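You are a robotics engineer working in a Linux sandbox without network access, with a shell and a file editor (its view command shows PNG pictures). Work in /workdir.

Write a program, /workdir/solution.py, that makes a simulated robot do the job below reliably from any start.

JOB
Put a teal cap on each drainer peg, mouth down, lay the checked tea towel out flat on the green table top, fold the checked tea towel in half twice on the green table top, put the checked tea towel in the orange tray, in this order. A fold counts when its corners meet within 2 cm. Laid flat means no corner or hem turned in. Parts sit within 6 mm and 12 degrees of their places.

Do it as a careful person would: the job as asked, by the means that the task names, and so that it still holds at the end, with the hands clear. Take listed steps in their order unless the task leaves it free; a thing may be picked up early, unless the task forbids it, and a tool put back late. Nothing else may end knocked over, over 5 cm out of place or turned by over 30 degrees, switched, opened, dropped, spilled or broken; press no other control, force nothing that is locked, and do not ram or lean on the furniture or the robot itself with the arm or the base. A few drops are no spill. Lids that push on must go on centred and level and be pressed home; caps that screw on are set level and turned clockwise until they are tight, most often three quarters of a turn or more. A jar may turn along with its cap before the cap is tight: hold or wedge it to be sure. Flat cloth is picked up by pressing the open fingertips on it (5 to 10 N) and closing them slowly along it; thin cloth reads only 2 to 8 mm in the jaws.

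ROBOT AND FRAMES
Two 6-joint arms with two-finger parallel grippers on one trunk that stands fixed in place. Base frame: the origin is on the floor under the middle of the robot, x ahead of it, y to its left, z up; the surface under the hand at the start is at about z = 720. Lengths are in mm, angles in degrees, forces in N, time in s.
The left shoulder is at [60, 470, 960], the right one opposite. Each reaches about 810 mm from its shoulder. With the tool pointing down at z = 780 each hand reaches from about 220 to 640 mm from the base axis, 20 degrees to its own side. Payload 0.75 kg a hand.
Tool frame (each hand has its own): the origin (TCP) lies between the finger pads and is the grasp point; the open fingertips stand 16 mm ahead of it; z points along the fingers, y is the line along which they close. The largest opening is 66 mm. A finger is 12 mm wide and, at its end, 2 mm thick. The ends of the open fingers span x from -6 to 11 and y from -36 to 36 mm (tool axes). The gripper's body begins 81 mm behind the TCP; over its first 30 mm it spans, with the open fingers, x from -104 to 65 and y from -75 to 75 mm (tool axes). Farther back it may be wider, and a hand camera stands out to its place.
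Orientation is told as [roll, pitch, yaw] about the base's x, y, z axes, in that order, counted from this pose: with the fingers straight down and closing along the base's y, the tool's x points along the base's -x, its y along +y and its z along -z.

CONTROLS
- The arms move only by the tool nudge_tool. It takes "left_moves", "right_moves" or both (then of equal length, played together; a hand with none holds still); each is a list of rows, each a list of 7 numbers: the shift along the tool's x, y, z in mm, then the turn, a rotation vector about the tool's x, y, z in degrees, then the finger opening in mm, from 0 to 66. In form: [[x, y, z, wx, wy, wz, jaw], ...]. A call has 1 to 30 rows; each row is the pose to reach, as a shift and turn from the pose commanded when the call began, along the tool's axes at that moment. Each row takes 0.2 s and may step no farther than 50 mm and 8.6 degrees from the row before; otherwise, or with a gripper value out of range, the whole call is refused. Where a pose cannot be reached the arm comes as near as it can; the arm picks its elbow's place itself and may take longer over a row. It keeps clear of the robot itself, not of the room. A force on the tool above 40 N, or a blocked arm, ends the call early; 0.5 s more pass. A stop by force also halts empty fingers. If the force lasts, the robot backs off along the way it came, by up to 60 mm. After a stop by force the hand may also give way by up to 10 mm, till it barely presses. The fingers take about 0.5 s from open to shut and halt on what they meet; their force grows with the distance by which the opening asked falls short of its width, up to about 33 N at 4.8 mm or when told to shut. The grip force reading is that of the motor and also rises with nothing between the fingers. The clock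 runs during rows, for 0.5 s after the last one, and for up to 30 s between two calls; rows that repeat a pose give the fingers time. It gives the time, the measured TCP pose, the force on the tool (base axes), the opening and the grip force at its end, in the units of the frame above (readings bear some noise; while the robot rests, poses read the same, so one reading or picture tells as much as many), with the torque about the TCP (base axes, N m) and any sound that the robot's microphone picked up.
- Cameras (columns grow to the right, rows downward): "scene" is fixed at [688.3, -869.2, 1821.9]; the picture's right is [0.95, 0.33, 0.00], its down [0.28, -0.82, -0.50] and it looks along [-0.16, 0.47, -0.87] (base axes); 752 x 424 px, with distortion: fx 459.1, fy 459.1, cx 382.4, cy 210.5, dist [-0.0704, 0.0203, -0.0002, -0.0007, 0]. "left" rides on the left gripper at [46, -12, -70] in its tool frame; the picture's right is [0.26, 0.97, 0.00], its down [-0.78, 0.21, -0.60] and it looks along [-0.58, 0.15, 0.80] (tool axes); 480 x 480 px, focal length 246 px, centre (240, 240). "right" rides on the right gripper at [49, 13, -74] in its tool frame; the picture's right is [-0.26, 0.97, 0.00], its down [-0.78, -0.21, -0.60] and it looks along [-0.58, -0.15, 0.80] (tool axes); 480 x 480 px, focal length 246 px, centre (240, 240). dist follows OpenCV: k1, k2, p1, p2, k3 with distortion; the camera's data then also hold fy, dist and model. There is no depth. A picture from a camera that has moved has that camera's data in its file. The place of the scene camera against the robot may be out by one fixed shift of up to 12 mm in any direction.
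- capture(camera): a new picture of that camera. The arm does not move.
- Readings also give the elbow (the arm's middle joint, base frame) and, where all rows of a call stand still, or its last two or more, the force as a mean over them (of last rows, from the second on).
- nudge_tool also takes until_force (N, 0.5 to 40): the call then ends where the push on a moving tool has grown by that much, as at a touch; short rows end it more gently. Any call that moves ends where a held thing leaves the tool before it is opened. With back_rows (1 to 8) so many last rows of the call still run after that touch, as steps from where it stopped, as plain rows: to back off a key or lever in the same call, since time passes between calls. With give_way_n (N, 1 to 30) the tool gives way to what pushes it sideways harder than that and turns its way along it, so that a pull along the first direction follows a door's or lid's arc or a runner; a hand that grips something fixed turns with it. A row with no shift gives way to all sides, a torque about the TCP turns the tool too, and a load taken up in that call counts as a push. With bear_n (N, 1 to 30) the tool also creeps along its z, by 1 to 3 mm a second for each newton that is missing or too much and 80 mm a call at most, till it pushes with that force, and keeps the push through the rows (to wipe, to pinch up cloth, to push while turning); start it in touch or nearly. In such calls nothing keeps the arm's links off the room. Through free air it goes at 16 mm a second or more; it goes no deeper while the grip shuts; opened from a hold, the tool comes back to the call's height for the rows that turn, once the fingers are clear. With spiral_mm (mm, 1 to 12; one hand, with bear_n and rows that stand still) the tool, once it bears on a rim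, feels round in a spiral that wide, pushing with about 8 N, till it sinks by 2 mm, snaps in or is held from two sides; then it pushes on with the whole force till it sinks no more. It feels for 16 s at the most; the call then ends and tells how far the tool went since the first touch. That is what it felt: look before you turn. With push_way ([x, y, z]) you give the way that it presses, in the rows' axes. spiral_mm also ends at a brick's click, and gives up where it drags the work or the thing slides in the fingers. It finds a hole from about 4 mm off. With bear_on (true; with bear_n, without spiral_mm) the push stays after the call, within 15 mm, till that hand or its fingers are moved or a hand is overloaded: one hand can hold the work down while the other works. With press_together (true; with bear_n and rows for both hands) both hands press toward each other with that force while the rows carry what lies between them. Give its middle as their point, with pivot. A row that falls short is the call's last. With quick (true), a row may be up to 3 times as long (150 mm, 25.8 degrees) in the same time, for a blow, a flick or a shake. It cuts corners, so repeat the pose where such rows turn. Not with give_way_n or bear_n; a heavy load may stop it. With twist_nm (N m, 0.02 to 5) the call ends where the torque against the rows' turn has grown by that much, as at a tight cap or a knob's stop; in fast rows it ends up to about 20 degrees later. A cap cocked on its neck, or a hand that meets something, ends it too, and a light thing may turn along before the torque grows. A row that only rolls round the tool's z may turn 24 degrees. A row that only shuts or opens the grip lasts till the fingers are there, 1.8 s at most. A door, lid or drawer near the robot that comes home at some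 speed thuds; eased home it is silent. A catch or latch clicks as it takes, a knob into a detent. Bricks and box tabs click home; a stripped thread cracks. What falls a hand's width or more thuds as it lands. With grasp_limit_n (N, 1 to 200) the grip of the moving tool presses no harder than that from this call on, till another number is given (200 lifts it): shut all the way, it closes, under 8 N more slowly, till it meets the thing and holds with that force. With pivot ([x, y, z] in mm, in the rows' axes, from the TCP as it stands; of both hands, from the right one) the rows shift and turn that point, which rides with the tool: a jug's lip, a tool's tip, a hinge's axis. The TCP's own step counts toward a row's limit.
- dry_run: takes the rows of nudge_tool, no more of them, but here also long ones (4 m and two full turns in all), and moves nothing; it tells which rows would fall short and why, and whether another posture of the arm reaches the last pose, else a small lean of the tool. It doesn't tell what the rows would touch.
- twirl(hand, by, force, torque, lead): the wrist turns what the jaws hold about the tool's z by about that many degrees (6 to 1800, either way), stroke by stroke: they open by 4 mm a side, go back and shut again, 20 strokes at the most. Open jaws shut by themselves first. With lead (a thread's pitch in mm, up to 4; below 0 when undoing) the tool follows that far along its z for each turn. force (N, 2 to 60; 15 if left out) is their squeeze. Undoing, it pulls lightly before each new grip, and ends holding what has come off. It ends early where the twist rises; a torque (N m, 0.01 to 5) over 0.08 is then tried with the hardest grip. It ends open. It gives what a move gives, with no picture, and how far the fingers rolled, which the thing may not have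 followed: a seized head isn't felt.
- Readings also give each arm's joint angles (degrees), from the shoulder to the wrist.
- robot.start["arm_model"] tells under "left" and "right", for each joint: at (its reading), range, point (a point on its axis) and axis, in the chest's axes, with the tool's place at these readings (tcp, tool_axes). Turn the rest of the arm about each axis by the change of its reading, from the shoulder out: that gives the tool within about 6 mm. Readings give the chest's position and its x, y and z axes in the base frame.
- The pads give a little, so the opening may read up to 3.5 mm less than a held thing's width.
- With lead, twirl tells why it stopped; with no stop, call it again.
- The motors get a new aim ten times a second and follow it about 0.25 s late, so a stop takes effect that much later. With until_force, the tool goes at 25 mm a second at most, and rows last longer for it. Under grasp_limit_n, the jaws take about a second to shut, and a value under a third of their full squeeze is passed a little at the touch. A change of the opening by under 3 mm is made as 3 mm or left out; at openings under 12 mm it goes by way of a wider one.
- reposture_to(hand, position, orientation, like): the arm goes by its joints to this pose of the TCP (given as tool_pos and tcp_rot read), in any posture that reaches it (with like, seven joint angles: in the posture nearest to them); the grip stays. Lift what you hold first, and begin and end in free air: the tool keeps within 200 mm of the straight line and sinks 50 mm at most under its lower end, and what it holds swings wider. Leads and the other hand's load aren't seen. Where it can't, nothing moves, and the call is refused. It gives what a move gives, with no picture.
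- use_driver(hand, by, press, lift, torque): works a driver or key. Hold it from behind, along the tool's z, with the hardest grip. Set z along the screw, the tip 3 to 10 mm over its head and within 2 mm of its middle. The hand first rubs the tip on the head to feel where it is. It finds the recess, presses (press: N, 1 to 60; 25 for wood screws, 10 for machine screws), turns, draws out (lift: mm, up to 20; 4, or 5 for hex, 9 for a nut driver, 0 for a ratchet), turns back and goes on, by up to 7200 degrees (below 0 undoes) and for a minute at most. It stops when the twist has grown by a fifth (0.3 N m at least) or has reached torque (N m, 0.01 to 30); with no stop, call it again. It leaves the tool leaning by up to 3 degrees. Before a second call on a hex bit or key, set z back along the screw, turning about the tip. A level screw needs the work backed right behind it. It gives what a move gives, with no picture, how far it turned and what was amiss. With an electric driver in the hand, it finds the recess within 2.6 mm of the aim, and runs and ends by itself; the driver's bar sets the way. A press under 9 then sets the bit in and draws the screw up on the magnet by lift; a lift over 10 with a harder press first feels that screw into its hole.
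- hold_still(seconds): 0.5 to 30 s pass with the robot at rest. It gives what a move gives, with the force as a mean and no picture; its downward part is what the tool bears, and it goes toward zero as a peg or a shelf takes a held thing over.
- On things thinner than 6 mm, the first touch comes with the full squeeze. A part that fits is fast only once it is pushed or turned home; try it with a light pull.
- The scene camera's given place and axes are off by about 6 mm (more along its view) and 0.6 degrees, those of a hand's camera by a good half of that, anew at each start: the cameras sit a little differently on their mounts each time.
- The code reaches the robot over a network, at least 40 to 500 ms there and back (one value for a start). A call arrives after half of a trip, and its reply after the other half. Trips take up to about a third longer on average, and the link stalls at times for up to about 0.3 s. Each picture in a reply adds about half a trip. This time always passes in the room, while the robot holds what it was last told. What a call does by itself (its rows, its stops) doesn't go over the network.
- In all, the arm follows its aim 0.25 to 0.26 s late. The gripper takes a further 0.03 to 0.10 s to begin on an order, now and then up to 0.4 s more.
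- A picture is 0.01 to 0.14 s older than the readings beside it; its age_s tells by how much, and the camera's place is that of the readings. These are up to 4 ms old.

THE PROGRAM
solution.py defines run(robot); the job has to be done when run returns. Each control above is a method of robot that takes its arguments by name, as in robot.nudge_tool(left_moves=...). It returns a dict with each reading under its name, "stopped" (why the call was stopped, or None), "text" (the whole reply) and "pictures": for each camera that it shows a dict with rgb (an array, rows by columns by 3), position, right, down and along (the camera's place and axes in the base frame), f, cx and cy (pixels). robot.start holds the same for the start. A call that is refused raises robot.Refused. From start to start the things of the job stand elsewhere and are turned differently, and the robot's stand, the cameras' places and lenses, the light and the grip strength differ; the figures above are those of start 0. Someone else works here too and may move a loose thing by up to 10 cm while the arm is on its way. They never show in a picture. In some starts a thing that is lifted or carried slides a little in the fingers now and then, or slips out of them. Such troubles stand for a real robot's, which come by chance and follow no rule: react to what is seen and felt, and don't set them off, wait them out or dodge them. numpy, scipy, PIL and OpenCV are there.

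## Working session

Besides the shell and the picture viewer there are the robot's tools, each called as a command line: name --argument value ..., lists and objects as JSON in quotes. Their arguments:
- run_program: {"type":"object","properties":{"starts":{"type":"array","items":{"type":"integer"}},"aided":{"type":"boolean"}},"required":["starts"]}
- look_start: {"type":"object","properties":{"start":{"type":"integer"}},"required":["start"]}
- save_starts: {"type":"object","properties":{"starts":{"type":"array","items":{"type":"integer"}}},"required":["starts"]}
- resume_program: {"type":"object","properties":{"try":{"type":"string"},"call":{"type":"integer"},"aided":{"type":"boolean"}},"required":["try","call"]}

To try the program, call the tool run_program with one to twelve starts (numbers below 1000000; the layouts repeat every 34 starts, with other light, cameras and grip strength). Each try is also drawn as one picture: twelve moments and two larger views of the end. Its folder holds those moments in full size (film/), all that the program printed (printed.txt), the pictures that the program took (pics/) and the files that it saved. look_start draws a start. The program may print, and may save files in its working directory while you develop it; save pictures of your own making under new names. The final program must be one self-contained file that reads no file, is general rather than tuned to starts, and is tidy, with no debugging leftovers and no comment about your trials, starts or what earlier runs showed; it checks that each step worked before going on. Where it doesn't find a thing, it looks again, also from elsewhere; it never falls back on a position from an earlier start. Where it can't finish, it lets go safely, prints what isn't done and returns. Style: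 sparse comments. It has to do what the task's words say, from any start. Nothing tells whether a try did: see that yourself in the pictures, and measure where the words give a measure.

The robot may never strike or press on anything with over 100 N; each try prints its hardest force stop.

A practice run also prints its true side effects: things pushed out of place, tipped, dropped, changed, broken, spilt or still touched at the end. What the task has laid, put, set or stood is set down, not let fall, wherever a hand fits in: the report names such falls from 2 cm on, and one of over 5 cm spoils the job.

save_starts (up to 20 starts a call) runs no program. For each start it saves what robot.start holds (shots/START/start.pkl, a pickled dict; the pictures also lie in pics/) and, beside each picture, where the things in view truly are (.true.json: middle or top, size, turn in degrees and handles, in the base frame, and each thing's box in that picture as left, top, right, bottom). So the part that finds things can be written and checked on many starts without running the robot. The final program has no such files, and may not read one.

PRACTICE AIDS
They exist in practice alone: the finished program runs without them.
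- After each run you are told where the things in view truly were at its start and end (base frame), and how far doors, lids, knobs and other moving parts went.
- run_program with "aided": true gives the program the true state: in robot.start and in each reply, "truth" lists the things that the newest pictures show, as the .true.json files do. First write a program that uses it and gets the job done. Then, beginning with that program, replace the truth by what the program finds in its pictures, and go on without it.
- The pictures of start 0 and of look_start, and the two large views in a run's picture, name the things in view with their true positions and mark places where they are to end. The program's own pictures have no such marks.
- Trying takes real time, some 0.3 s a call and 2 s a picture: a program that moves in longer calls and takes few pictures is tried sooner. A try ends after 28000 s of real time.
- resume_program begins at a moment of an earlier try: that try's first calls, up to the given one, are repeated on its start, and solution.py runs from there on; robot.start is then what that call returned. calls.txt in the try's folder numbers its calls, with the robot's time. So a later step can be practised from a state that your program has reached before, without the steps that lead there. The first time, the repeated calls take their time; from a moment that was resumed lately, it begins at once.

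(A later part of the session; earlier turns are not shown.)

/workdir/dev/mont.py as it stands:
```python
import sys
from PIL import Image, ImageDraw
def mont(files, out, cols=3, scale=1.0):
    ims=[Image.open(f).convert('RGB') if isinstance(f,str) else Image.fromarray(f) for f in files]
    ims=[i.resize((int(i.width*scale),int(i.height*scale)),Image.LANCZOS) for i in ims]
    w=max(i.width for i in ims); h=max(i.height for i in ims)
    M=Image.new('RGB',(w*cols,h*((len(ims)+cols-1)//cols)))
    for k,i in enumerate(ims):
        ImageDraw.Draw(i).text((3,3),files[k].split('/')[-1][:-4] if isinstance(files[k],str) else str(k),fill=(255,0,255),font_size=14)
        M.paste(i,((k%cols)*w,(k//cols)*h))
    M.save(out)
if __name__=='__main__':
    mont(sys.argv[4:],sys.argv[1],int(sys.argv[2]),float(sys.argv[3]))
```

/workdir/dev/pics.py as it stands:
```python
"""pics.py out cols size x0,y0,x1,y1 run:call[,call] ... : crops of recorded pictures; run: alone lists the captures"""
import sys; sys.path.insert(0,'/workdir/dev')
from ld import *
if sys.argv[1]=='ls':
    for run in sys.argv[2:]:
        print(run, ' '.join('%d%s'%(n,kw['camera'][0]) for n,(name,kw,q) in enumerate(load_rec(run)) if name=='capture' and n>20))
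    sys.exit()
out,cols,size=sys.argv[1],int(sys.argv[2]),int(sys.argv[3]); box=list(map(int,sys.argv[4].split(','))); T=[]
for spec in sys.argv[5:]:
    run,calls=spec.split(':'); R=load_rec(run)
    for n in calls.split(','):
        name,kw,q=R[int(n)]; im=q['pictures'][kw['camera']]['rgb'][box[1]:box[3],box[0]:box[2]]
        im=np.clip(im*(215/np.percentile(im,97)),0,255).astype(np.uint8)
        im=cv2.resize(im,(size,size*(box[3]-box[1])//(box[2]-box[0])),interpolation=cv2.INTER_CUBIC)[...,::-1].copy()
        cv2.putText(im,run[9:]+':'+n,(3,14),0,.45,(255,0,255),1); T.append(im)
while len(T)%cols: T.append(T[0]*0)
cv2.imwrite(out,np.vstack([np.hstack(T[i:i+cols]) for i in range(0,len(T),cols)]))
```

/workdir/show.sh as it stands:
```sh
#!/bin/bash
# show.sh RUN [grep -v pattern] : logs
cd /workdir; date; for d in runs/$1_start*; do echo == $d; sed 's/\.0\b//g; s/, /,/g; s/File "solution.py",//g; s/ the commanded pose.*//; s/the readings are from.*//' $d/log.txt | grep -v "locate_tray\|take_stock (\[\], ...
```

```bash
cd /workdir && cat dev/traces.py dev/dbg.py dev/dbg2.py dev/main.py b.sh; ls runs/032_start1; sed -n 360,428p dev/core.py
```

```text
trace(Rig, 'locate_tray', lambda s, a, r: fmt(s.tray - s.table))
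trace(Caps, 'take_stock', lambda s, a, r: (r[0], len(r[1]), truth_line('caps')) if len(r[0]) in (0, ) or len(r[0]) != len(r[1]) else None)
trace(Caps, 'pick', lambda s, a, r: None if r else (r, s.arm.width, truth_line('caps')))
def show_held(s, a, r):
    c = min((t for t in SPY[0].truth or [] if 'bottle' in t['name']), key=lambda t: norm(t['centre'] - s.arm.tip()[:3, 3]), default=None)
    s.heldlog = getattr(s, 'heldlog', []) + [(round(r[0, 3], 1), c and c['tilt'])]
    return None
trace(Caps, 'held', show_held)
def show_put(s, a, r):
    h, s.heldlog = getattr(s, 'heldlog', []), []
    return None if len(h) == 1 and abs(h[0][0]) < 3 and (h[0][1] or 0) < 3 and s.arm.width > 40 else str(h).replace('np.float64', '')
trace(Caps, 'put', show_put)
trace(Towel, 'inspect', snap_cloth)
trace(Cloth, 'change', lambda s, a, r: r if r > 100 else None)
trace(Towel, 'pinch', lambda s, a, r: [(s.hands[k].width, s.hands.pressed[k]) for k, T in a[0].items()])
old_follow = Hands.follow
def new_follow(self, paths, step=30., jaws=None, settle=0.):
    n0 = SPY[0].n; old_follow(self, paths, step, jaws, settle)
    if step <= 8 and list(paths) == ['right'] and norm(self['right'].tip()[:2, 3] - self['right'].goal[:2, 3]) > 3:
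        a = self['right']; log('      f', SPY[0].n, 'calls', SPY[0].n - n0, 'z', ri(a.goal[2, 3]), 'miss', fmt(a.tip()[:3, 3] - a.goal[:3, 3]), 'Fz', a.force[2])
Hands.follow = new_follow

FIRST = 1
trace(Towel, 'smooth', lambda s, a, r: (int(a[2]), ri(a[3])))
old_press = Hands.press
def new_press(self, goals, force):
    r = old_press(self, goals, force); self.pressed = {s: ri(self[s].tip()[:3, 3] - T[:3, 3]) + [round(self[s].force[2])] for s, T in goals.items()}; return r
Hands.press = new_press
LAST = 4


# ---- development only
import os, pickle, time, sys, traceback
np.set_printoptions(precision=1, suppress=True, linewidth=200)
import re
START = int(re.search(r'start(\d+)', os.getcwd()).group(1)) if 'start' in os.getcwd() else -1
FIRST = 0
def log(*a):
    with open('log.txt', 'a') as f: print(*a, file=f)
def load_rec(p):
    f = open(p, 'rb'); R = []
    while True:
        try: R.append(pickle.load(f))
        except EOFError: return R
class Spy:
    def __init__(s, robot):
        s.r = robot; s.start = robot.start; s.Refused = robot.Refused; s.n = 0; s.t = 0; s.old = []; s.jump = None; s.stage = FIRST
        if type(robot).__name__ == 'Fake':
            s.old = robot.old; s.start = s.old[0][2]
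        elif 'arm_model' not in robot.start or robot.start.get('time_s', 0) > 0:
            base, s.stage = [l.split() for l in open('/workdir/dev/resume.txt') if l.split()[0].endswith('start%d' % START)][-1]
            s.old = load_rec('/workdir/runs/%s/rec.pkl' % base)[:20]; s.start = s.old[0][2]; s.jump = robot.start
        s.truth = s.start.get('truth')
        s.board = next((np.array(t['centre'][:2]) for t in s.truth or [] if t['name'] == 'draining board'), None)
        s.rec = open('rec.pkl', 'wb'); pickle.dump(('start', {}, s.start), s.rec)
    def __getattr__(s, name):
        def call(**kw):
            s.n += 1
            if s.n < len(s.old):
                assert s.old[s.n][0] == name and s.old[s.n][1].get('camera') == kw.get('camera'), ('replay differs', s.n, name, s.old[s.n][0])
                q = s.old[s.n][2]
                if s.n == len(s.old) - 1: log('---- live from call', s.n + 1)
            else:
                q = getattr(s.r, name)(**kw)
            if name == 'capture' and q.get('truth'): s.truth = q['truth']
            s.t = q.get('time_s', s.t)
            if q.get('stopped') or 'short' in q['text'] or 'sound' in q['text']:
                log('   !!', s.n, name, [l[:150] for l in q['text'].split('\n') if not l.startswith(('left_', 'right_', 'chest', 'time_s')) and 'joints allow' not in l])
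            pickle.dump((name, kw, q), s.rec); s.rec.flush()
            return q
        return call
    def towel(s):
        return next((t for t in s.truth or [] if 'towel' in t['name']), None)
def save(name, im):
    cv2.imwrite(name + '.jpg', np.ascontiguousarray(im[..., ::-1]), [cv2.IMWRITE_JPEG_QUALITY, 92])
def fmt(a): return np.round(np.array(a, float), 1).tolist()
class Lab:
    def __init__(s, robot):
        s.robot = Spy(robot); s.hands = Hands(s.robot); s.rig = Rig(s.robot, s.hands)
        T = {t['name']: t for t in s.robot.truth}
        s.rig.survey()
        s.off = np.r_[s.rig.board[:2] - T['draining board']['centre'][:2], 0] + [1, 0, 0]
        s.k = 0
    def corners(s):
        return np.array(s.robot.towel()['own_corners']) + s.off
    def snap(s, cam, tag=''):
        v = s.rig.look(cam); s.k += 1
        im = np.clip(v.rgb * (100 / v.felt_bright), 0, 255).astype(np.uint8)
        save('p%02d_%s' % (s.k, tag), im); return v
    def state(s, side, tag=''):
        a = s.hands[side]; log('   ', tag, side, 'tip', fmt(a.tip()[:3, 3]), 'miss', fmt(a.tip()[:3, 3] - a.goal[:3, 3]), 'F', fmt(a.force), 'w', a.width)
def ortho(views, lo, hi, res=1., z=722.):
    xs, ys = np.arange(hi[0], lo[0], -res), np.arange(hi[1], lo[1], -res)
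    P = at_height(np.stack(np.meshgrid(xs, ys, indexing='ij'), -1), z)
    out = np.zeros(P.shape, np.float32); best = np.zeros(P.shape[:2])
    for v in views:
        uv = v.project(P).astype(np.float32)
        d = P - v.T[:3, 3]
        q = v.sees(P) * v.f[0] / norm(d) * np.abs(unit(d)[..., 2]) ** 2
        im = cv2.remap(v.rgb, uv[..., 0], uv[..., 1], cv2.INTER_LINEAR) * (90 / v.felt_bright)
        out[q > best] = im[q > best]; best = np.maximum(q, best)
    return np.clip(out, 0, 255).astype(np.uint8)
def mark(im, lo, hi, res, pts, col=(255, 0, 0)):
    for p in pts:
        cv2.circle(im, (int((hi[1] - p[1]) / res), int((hi[0] - p[0]) / res)), 3, col, 1)
    return im
def guarded(f):
    def run(robot):
        try: f(robot)
        except Exception: log(' | '.join(l.strip() for l in traceback.format_exc().split('\n') if l.strip() and '^^' not in l and '~~' not in l)[-330:])
    return run

SPY = []; LAST = 9
def ri(a): return np.round(np.array(a, float)).astype(int).tolist() if np.isfinite(np.array(a, float)).all() else str(np.round(a))
def truth_line(kind):
    s = SPY[0]
    if not s.truth: return ''
    if kind == 'caps':
        return [ri(t['centre']) + ([t['tilt']] if t.get('tilt') else []) for t in s.truth if 'bottle' in t['name']]
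    t = s.towel()
    if not t: return 'no towel'
    C = np.array(t['own_corners']); d = lambda a, b: int(round(norm(C[a] - C[b])))
    P = [d(0, 3), d(1, 2), d(0, 1), d(3, 2), d(0, 2), d(1, 3)]
    if t['lies_open'] > .8: return 'flat %s top %d %s' % (ri(C.mean(0)[:2]), t['top_z'] - 720, P)
    if P[2] > 300:
        u = unit(C[1] + C[2] - C[0] - C[3])[:2]; M = np.array([u, across(u)])
        return 'strip %s %d top %d gaps %s %s len %d' % (ri(C.mean(0) - [0, 0, 720]), bearing(u), t['top_z'] - 720, ri(M @ (C[0] - C[3])[:2]), ri(M @ (C[1] - C[2])[:2]), P[2])
    return 'at %s %s open %.2f top %d max %d' % (ri(C.mean(0) - [0, 0, 720]), ri(C - C.mean(0)), t['lies_open'], t['top_z'] - 720, max(P))
def trace(cls, name, show=lambda s, a, r: ''):
    f = getattr(cls, name)
    def g(self, *a, **k):
        r = f(self, *a, **k)
        msg = show(self, a, r)
        if msg is not None: log(SPY[0].n, name, msg)
        return r
    setattr(cls, name, g)
def show_inspect(s, a, r):
    return truth_line('towel')
old_cloth = Cloth.__init__
def new_cloth(self, views, rig, *a, **k):
    old_cloth(self, views, rig, *a, **k); self.views = views
Cloth.__init__ = new_cloth
def snap_cloth(s, a, r):
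    lo, hi = np.array([200., -330]), np.array([740., 480])
    if r.points[:, 1].mean() < -250: lo[1], hi[1] = -700, 110
    save('c%03d' % SPY[0].n, ortho(r.views, lo, hi, 1.4))
    return show_inspect(s, a, r)
exec(open('/workdir/dev/traces.py').read())
real_run = run
@guarded
def run(robot):
    SPY.append(Spy(robot)); real_run(SPY[0]); log('END', SPY[0].t, truth_line('towel'))

old_steps = steps
def steps(hands, rig):
    s = SPY[0]
    if s.jump:
        for a in hands.arms.values():
            a.read(s.jump); a.aim = a.q.copy(); a.jaw = min(a.width, 66); a.goal = a.tip()
    return old_steps(hands, rig)[int(s.stage):LAST]


# ---------------------------------------------------------------- the job

def steps(hands, rig):
    towel = Towel(hands, rig)
    return [('put the caps on the pegs', Caps(hands, rig).run),
            ('lay the towel flat', towel.lay_flat),
            ('fold the towel once', towel.fold_lengthwise),
            ('fold the towel again', towel.fold_across),
            ('put the towel in the tray', towel.put_in_tray)]


def run(robot):
    hands = Hands(robot)
    rig = Rig(robot, hands)
    rig.survey()
    for name, step in steps(hands, rig):
        step()
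    hands.park(*SIDES)
#!/bin/bash
cd /workdir; ./build.sh core.py caps.py cloth.py main.py dbg.py dbg2.py "$@" && python3 -c "
import ast;ast.parse(open('/workdir/solution.py').read())" && python3 -m pyflakes solution.py 2>/dev/null | grep -v "redefinition\|imported but" | head
c024.jpg
c038.jpg
c051.jpg
c055.jpg
c073.jpg
c086.jpg
c100.jpg
c112.jpg
c157.jpg
c199.jpg
calls.txt
film
film.png
log.txt
pics
printed.txt
rec.pkl
solution.py
strip.jpg
def finger_outline(width):
    """Points on the edges of the fingers that the hand's camera sees against the room, and their directions."""
    edges = [([8.3, 3, 16], [17.1, 19, -25], np.linspace(.08, .6, 12)),
             ([-1, 0, 16], [8.3, 0, 16], np.linspace(.2, .8, 6)),
             ([-20.5, 5, -40], [-1, 0, 16], np.linspace(.1, .95, 16))]
    points, ways = [], []
    for sign, (a, b, shares) in itertools.product((-1, 1), edges):
        a, b = finger_points([a, b], sign, width)
        points += [a + t * (b - a) for t in shares]
        ways += [-sign * unit(b - a)] * len(shares)
    return np.array(points), np.array(ways)


FINGER_HULL = [[-2, -1, 17], [9.3, -1, 17], [9.3, 4, 17], [19, 20, -25], [24, 32, -48], [22, 45, -52],
               [-29, 5, -60], [-29, 50, -60], [-25, 0, -75]]


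class View:
    """One picture, with its camera's pose and its colours sorted."""

    def __init__(self, name, picture, arm=None):
        self.name, self.arm = name, arm
        self.rgb = picture['rgb']
        axes = np.c_[picture['right'], picture['down'], picture['along']]
        self.given = frame(picture['position'], Rotation.from_matrix(axes).as_matrix())
        self.T = self.given
        self.given_f = self.f = np.array([picture['f'], picture.get('fy', picture['f'])], float)
        self.centre = np.array([picture['cx'], picture['cy']]) - .5
        self.dist = np.array(picture.get('dist', np.zeros(5)), float)
        self.hidden = np.zeros(self.rgb.shape[:2], bool)
        if arm:
            self.q, self.width = arm.q.copy(), arm.width
        self.smooth = cv2.GaussianBlur(self.rgb.astype(np.float32), (0, 0), 1.)
        self.sort_colours()

    def sort_colours(self):
        r, g, b = np.moveaxis(np.log(self.smooth + 4), -1, 0)
        self.verdant, self.cool = 2 * g - r - b, b - r
        self.bright = self.smooth.max(2)
        felt = (self.verdant > .5) & (np.abs(self.cool - .15) < .4) & (self.bright > 30)
        self.felt_bright = 80.
        if felt.sum() > 4000:
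            self.cool = self.cool - np.median(self.cool[felt]) + .17
            self.felt_bright = np.median(self.bright[felt])
        self.green = (self.verdant > .4) & (np.abs(self.cool - .13) < .33) & (self.bright > 15)
        self.teal = (self.verdant > .55) & (self.cool > .5) & (self.bright > 25)
        self.orange = (self.cool < -1.) & (self.verdant < .5) & (self.bright > 40)
        self.wood = (self.cool < -.3) & (self.cool > -1.05) & (np.abs(self.verdant - .2) < .25) & (self.bright > 40)
        self.pale = (self.cool > -.45) & (np.abs(self.verdant) < .27) & (self.bright > .5 * self.felt_bright)
        self.blue = (self.cool > .22) & (self.verdant < .25) & (self.bright > .6 * self.felt_bright)

    def project(self, points, T=None, f=None):
        T = self.T if T is None else T
        local = (np.asarray(points, float) - T[:3, 3]) @ T[:3, :3]
        flat = local[..., :2] / np.maximum(local[..., 2:], 1.)
        if self.dist.any():
            k1, k2, p1, p2, k3 = self.dist
            x, y = flat[..., 0], flat[..., 1]
            r2 = np.minimum(x * x + y * y, 2.)
            tangential = np.stack([2 * p1 * x * y + p2 * (r2 + 2 * x * x), p1 * (r2 + 2 * y * y) + 2 * p2 * x * y], -1)
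            flat = flat * (1 + r2 * (k1 + r2 * (k2 + r2 * k3)))[..., None] + tangential
        return flat * (self.f if f is None else f) + self.centre

    def rays(self, uv):
        flat = (np.asarray(uv, float) - self.centre) / self.f
        if self.dist.any():
            flat = cv2.undistortPoints(flat.reshape(-1, 1, 2), np.eye(3), self.dist).reshape(flat.shape)
        return at_height(flat, 1.) @ self.T[:3, :3].T
```

```bash
cd /workdir && python3 dev/mont.py v/m.png 1 0.8 runs/032_start1/strip.jpg runs/032_start2/strip.jpg runs/032_start3/strip.jpg runs/032_start11/strip.jpg runs/032_start4/strip.jpg; python3 -c "
from PIL import Image
print(Image.open('/workdir/v/m.png').size)
for s in (1,2,3,11,4): print(Image.open('/workdir/runs/032_start%d/strip.jpg'%s).size)"; python3 dev/pics.py ls 032_start1 032_start3
```

```text
(3456, 960)
(4320, 240)
(2880, 240)
(3360, 240)
(2880, 240)
(2880, 240)
032_start1 22s 23l 24r 26s 27l 28r 36s 37l 38r 40s 41l 42r 49s 50l 51r 53s 54l 55r 57s 58l 59r 71s 72l 73r 75s 76l 77r 84s 85l 86r 88s 89l 90r 98s 99l 100r 102s 103l 104r 106s 107l 108r 110s 111l 112r 114l 115r 131l 134l 140l 142l 147s 148l 149r 151s 152l 153r 155s 156l 157r 159l 160r 173l 176l 182l 184l 189s 190l 191r 193s 194l 195r 197s 198l 199r 201l 202r 216l 219l 225l 235r 239l 242l 243r 244s 246l 249l
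032_start3 22s 23l 24r 26s 27l 28r 35s 36l 37r 39s 40l 41r 43s 44l 45r 56s 57l 58r 60s 61l 62r 69s 70l 71r 73s 74l 75r 82s 83l 84r 86s 87l 88r 90s 91l 92r 94s 95l 96r 98l 99r 113l 116l 122l 124l 129s 130l 131r 133s 134l 135r 137s 138l 139r 141l 142r 154l 157l 163l 165l 170s 171l 172r 174s 175l 176r 178s 179l 180r 182l 183r 199l 202l 208l 210l 221r 225l
```

```bash
cd /workdir && python3 dev/pics.py v/m.png 4 400 90,60,390,360 032_start1:131,134,140,142,216,219,225,235 032_start3:199,202,208,210
```

```text
(no output)
```

View /workdir/v/m.png

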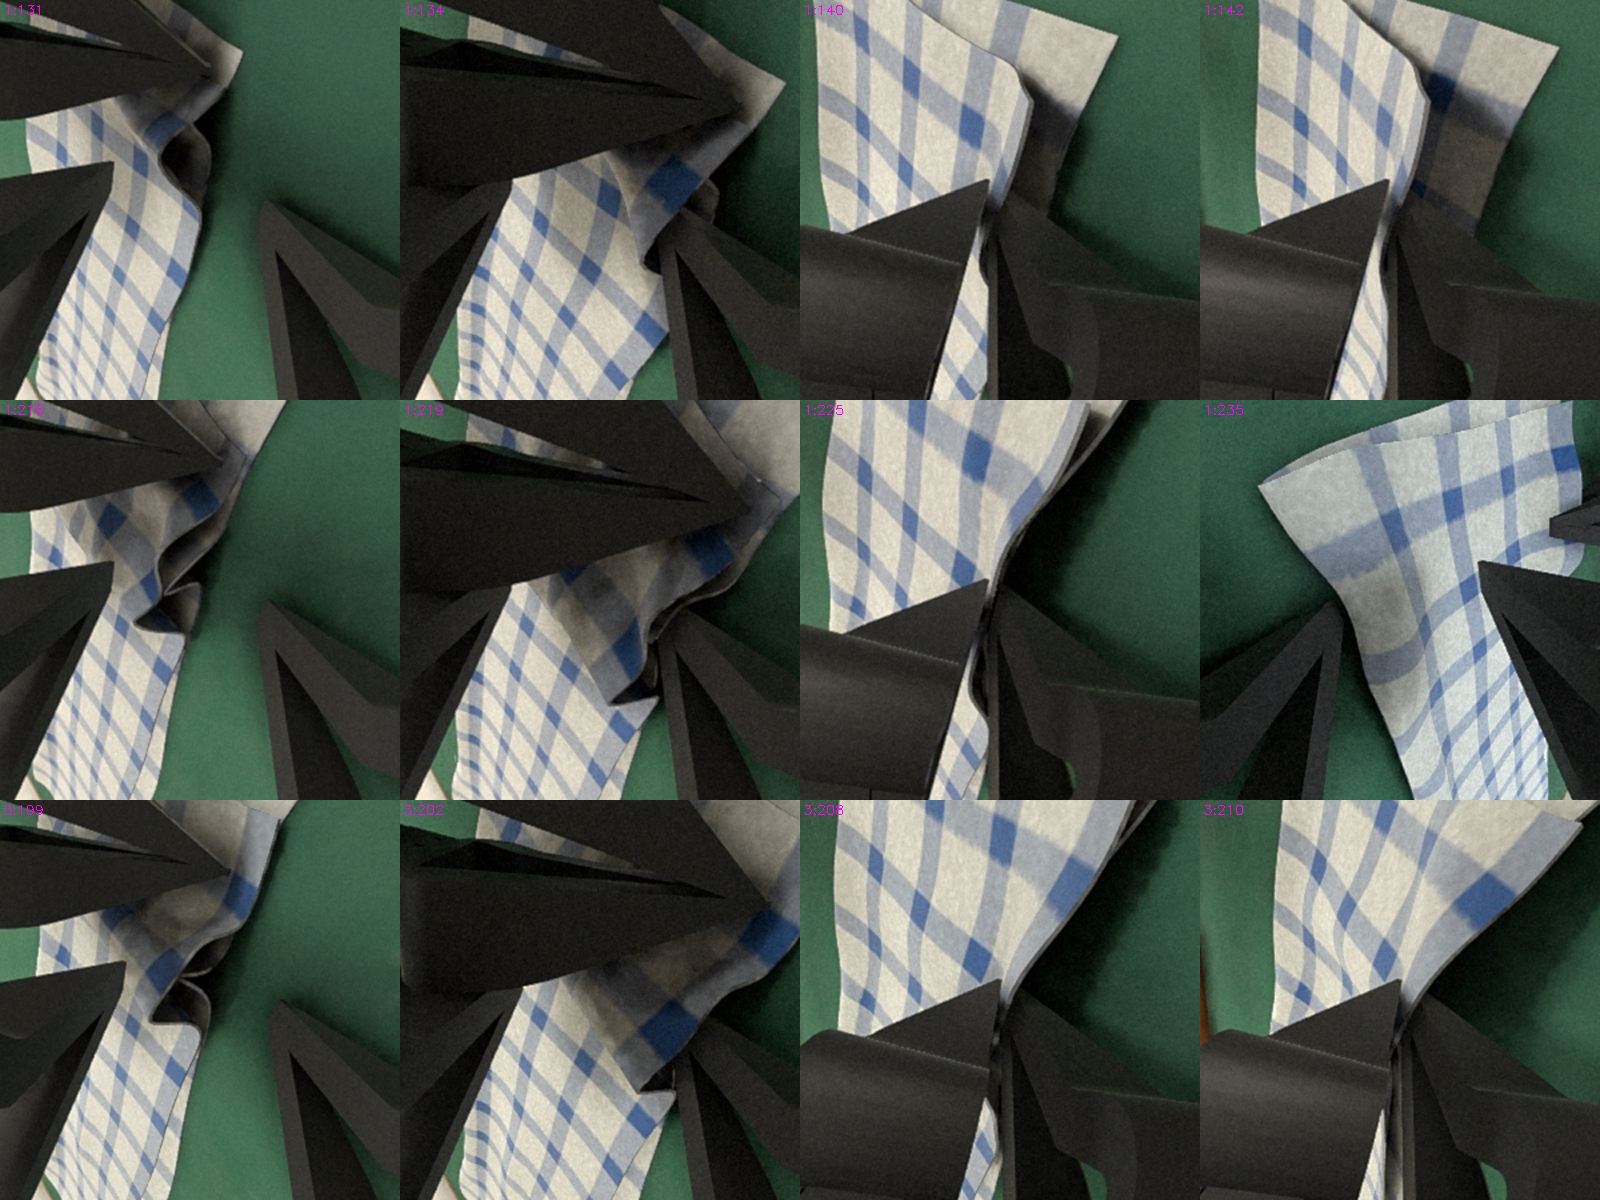

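```bash
cd /workdir && python3 dev/pics.py v/m.png 3 480 0,0,480,480 032_start1:239,242,243,246,249 && ls runs/032_start1/film runs/032_start1/pics | head -40; for r in 025 026 027; do ./show.sh $r "hover\|floor\|  f \|inspect flat\|change" | cut -c1-170 | grep -v "^VARIANT" | head -70; done
```

```text
runs/032_start1/film:
00_0s.png
01_37s.png
02_67s.png
03_94s.png
04_119s.png
05_172s.png
06_205s.png
07_265s.png
08_334s.png
09_374s.png
10_439s.png
11_483s.png

runs/032_start1/pics:
000_left.json
000_left.png
000_right.json
000_right.png
000_scene.json
000_scene.png
002_scene.json
002_scene.png
003_right.json
003_right.png
004_left.json
004_left.png
006_left.json
006_left.png
007_right.json
007_right.png
010_left.json
010_left.png
011_right.json
011_right.png
014_left.json
014_left.png
015_right.json
015_right.png
018_left.json
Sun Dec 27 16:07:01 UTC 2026
== runs/025_start31
---- live from call 20
32 inspect area 741 [[251,-139,721],[686,10,723],[697,16,721],[263,-136,721]] open 0.52 top 736 pairs [12,13,460,460,472,447]
32 outline [[258,-140],[704,12],[664,155],[220,1]]
closed in 7.8 [(3,[-1,-4,1],np.float64(15.86)),(3.2,[-3,2,0],np.float64(17.78))] {'left': [3,-2,2,15],'right': [1,2,2,20]}
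    [[273,-132,722],[662,5,723],[680,17,721],[283,-128,721]] open 0.47 top 743 pairs [11,22,412,423,433,402]
    tips [[445,58,974],[476,-41,967]]
44 drape [2.4,3.2] [[472,-54,748],[485,-47,773],[483,-38,748],[476,-46,750]] open 0.07 top 988 pairs [9,27,29,11,19,25]
53 inspect area 387 [[545,-93,721],[539,-75,727],[554,-75,725],[548,-82,723]] open 0.27 top 748 pairs [12,15,20,9,21,12]
END 222.1 [[545,-93,721],[539,-75,727],[554,-75,725],[548,-82,723]] open 0.27 top 748 pairs [12,15,20,9,21,12]
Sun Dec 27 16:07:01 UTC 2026
== runs/026_start31
---- live from call 20
32 inspect area 742 [[251,-139,721],[686,10,723],[697,16,721],[263,-136,721]] open 0.52 top 736 pairs [12,13,460,460,472,447]
32 outline [[258,-140],[704,12],[664,155],[219,0]]
   !! 39 row 4 (left hand): the held thing left the tool;
   !! 41 row 4 (left hand): the held thing left the tool;
   !! 43 row 2 (left hand): the held thing left the tool;
45 pinch [(3,[0,0,1,26]),(2.4,[-3,0,0,21])]
closed in 14.8 [(3,[-1,-1,1],np.float64(26.11)),(2.4,[-3,-1,-1],np.float64(20.42))] {'left': [0,0,1,26],'right': [-3,0,0,21]}
    [[274,-122,722],[661,52,722],[677,72,721],[281,-118,721]] open 0.48 top 740 pairs [8,26,424,439,447,416]
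    tips [[442,58,970],[476,-42,969]]
49 drape [2.7,2.4] [[457,-38,752],[481,-6,761],[472,39,724],[422,10,737]] open 0.10 top 987 pairs [61,59,41,59,83,66]
58 inspect area 425 [[537,-67,721],[553,-24,723],[584,35,721],[553,40,723]] open 0.30 top 752 pairs [108,67,46,31,112,64]
END 226.1 [[537,-67,721],[553,-24,723],[584,35,721],[553,40,723]] open 0.30 top 752 pairs [108,67,46,31,112,64]
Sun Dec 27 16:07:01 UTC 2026
== runs/027_start1
   !! 65 row 8 (right hand): the held thing left the tool;
67 pinch [(2.2,[1,0,0,5]),(2.5,[1,0,1,5])]
76 inspect strip [510,124,2] 89 top 17 gaps [-2,-8] [-1,30] len 461
89 inspect strip [475,-37,2] 16 top 17 gaps [-4,-6] [-3,28] len 461
    closed [2.2,3.1] [[1,-1,-1,15],[1,3,3,16]] lean [5,25]
    shut strip [477,-38,2] 17 top 19 gaps [-4,-6] [-9,21] len 419
    hang at [590,-73,52] [[-7,9,-10],[32,6,12],[-13,-9,2],[-11,-5,-4]] open 0.07 top 274 max 48
119 inspect at [545,-75,2] [[-12,3,0],[9,18,2],[14,-15,0],[-12,-5,0]] open 0.28 top 32 max 33
128 pinch [(8.1,[1,1,1,11])]
    lifted at [363,-26,23] [[-27,-38,9],[5,-11,34],[11,-2,-22],[10,52,-22]] open 0.10 top 273 max 102
    hang at [550,-132,25] [[-18,8,8],[-10,-21,39],[-18,-8,-24],[44,20,-24]] open 0.11 top 281 max 93
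END 291.5 at [547,-220,23] [[-35,-14,-17],[-31,-54,-15],[-41,26,26],[108,41,7]] open 0.27 top 54 max 170
== runs/027_start10
   !! 52 row 8 (left hand): the held thing left the tool;
54 pinch [(2.1,[1,-1,0,4]),(2.2,[0,0,1,8])]
63 inspect strip [561,75,2] 89 top 17 gaps [-1,-6] [0,29] len 462
76 inspect strip [523,-82,2] 16 top 16 gaps [-2,-6] [-1,27] len 460
TROUBLE the right hand cannot reach [527. -79. 726.]
== runs/027_start11
50 pinch [(4,[0,0,1,10]),(2.9,[3,1,1,10])]
59 inspect strip [560,72,2] 89 top 15 gaps [-11,-2] [-12,-1] len 461
72 inspect strip [521,-89,2] 15 top 15 gaps [-11,-1] [-11,0] len 460
    closed [11.9,10.8] [[1,-1,1,18],[0,3,3,23]] lean [15,37]
    shut strip [520,-81,2] 17 top 26 gaps [-11,-1] [-14,-1] len 415
    hang at [602,6,32] [[4,-97,14],[14,-79,37],[-18,103,-22],[0,72,-30]] open 0.10 top 281 max 205
91 inspect at [553,12,2] [[2,-105,-1],[-9,-74,2],[0,101,0],[8,77,-1]] open 0.35 top 32 max 206
100 pinch [(4.7,[0,1,-1,10])]
    lifted at [369,4,35] [[-15,-62,16],[29,-56,51],[19,79,-34],[-33,38,-34]] open 0.10 top 271 max 160
    hang at [614,-200,34] [[-48,26,14],[-31,-61,50],[63,-28,-34],[15,62,-30]] open 0.10 top 271 max 154
END 259.6 at [577,-311,13] [[-49,-31,-8],[-45,-66,-8],[107,53,18],[-13,44,-3]] open 0.31 top 52 max 195
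== runs/027_start15
49 pinch [(3.8,[-1,-1,0,12]),(3.8,[0,-1,1,14])]
58 inspect strip [513,126,2] 90 top 16 gaps [-11,-1] [-13,1] len 461
71 inspect strip [467,-37,2] 15 top 15 gaps [-11,0] [-12,1] len 460
   !! 89 row 6 (left hand): the held thing left the tool;
    closed [2.2,11.1] [[1,0,0,11],[0,1,3,19]] lean [5,27]
    shut strip [461,-26,2] 16 top 24 gaps [-13,0] [-20,-2] len 412
    hang at [584,-10,28] [[8,-74,14],[12,-70,40],[-30,120,-27],[10,24,-27]] open 0.11 top 279 max 207
104 inspect at [528,-8,2] [[14,-84,-1],[4,-70,2],[-32,122,-1],[14,32,-1]] open 0.34 top 39 max 212
113 pinch [(2.2,[2,2,-1,9])]
    lifted at [364,-9,24] [[-16,-56,-6],[-6,-12,54],[74,25,-24],[-52,44,-24]] open 0.12 top 276 max 127
    hang at [561,-227,49] [[-37,7,-2],[6,-1,62],[18,-58,-29],[13,53,-31]] open 0.12 top 309 max 111
END 266.9 at [555,-245,7] [[-40,9,-2],[0,-32,-2],[67,-23,-2],[-28,46,5]] open 0.30 top 55 max 118
== runs/027_start2
62 pinch [(2.8,[0,-1,1,11]),(2.8,[3,3,3,12])]
71 inspect strip [505,125,2] 89 top 15 gaps [-23,15] [-24,-1] len 461
84 inspect strip [469,-30,2] 16 top 16 gaps [-23,15] [-24,-2] len 459
    closed [1.8,10.6] [[1,-2,1,17],[2,2,6,24]] lean [5,27]
    shut strip [470,-30,2] 17 top 21 gaps [-22,13] [-26,-4] len 417
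    hang at [597,-6,26] [[23,-69,14],[19,-75,38],[-24,90,-26],[-17,53,-26]] open 0.12 top 275 max 182
114 inspect at [537,-10,2] [[1,-73,-1],[1,-77,2],[-2,96,-1],[1,54,-1]] open 0.33 top 47 max 173
127 pinch [(4,[0,0,1,11])]
    lifted at [358,6,27] [[-38,-42,20],[-21,-48,31],[105,36,-26],[-47,54,-26]] open 0.14 top 270 max 169
    hang at [563,-218,54] [[-42,8,29],[-42,-9,41],[30,-29,-49],[55,31,-22]] open 0.11 top 308 max 122
END 251.8 at [528,-257,7] [[-32,-1,-2],[-20,-48,-2],[64,4,6],[-14,46,-2]] open 0.24 top 73 max 99
== runs/027_start20
50 pinch [(2.4,[-1,2,-1,14]),(3.6,[1,1,1,12])]
59 inspect strip [511,128,1] 90 top 17 gaps [-14,-4] [-12,-13] len 462
72 inspect strip [472,-36,1] 15 top 17 gaps [-14,-3] [-15,-13] len 461
    closed [3.6,11] [[-1,1,-1,14],[2,-3,3,14]] lean [5,21]
    shut strip [472,-36,1] 16 top 22 gaps [-8,-10] [-19,-16] len 406
    hang at [624,-27,40] [[-12,-42,6],[10,-64,42],[4,47,-34],[-1,59,-14]] open 0.08 top 283 max 136
104 inspect at [563,-28,1] [[-13,-42,0],[-37,-79,1],[37,51,0],[13,71,0]] open 0.34 top 31 max 158
   !! 117 row 11 (right hand): the held thing left the tool;
119 pinch [(1.9,[1,3,1,7])]
    lifted at [378,-25,12] [[-38,-34,-10],[-22,-30,28],[40,3,-12],[20,62,-8]] open 0.11 top 258 max 113
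    hang at [546,-131,11] [[-32,-7,-10],[-5,-33,25],[20,-14,-10],[18,53,-6]] open 0.11 top 261 max 94
END 237.6 at [538,-194,28] [[-41,-11,2],[-5,-45,-18],[11,21,2],[36,34,14]] open 0.25 top 56 max 94
```

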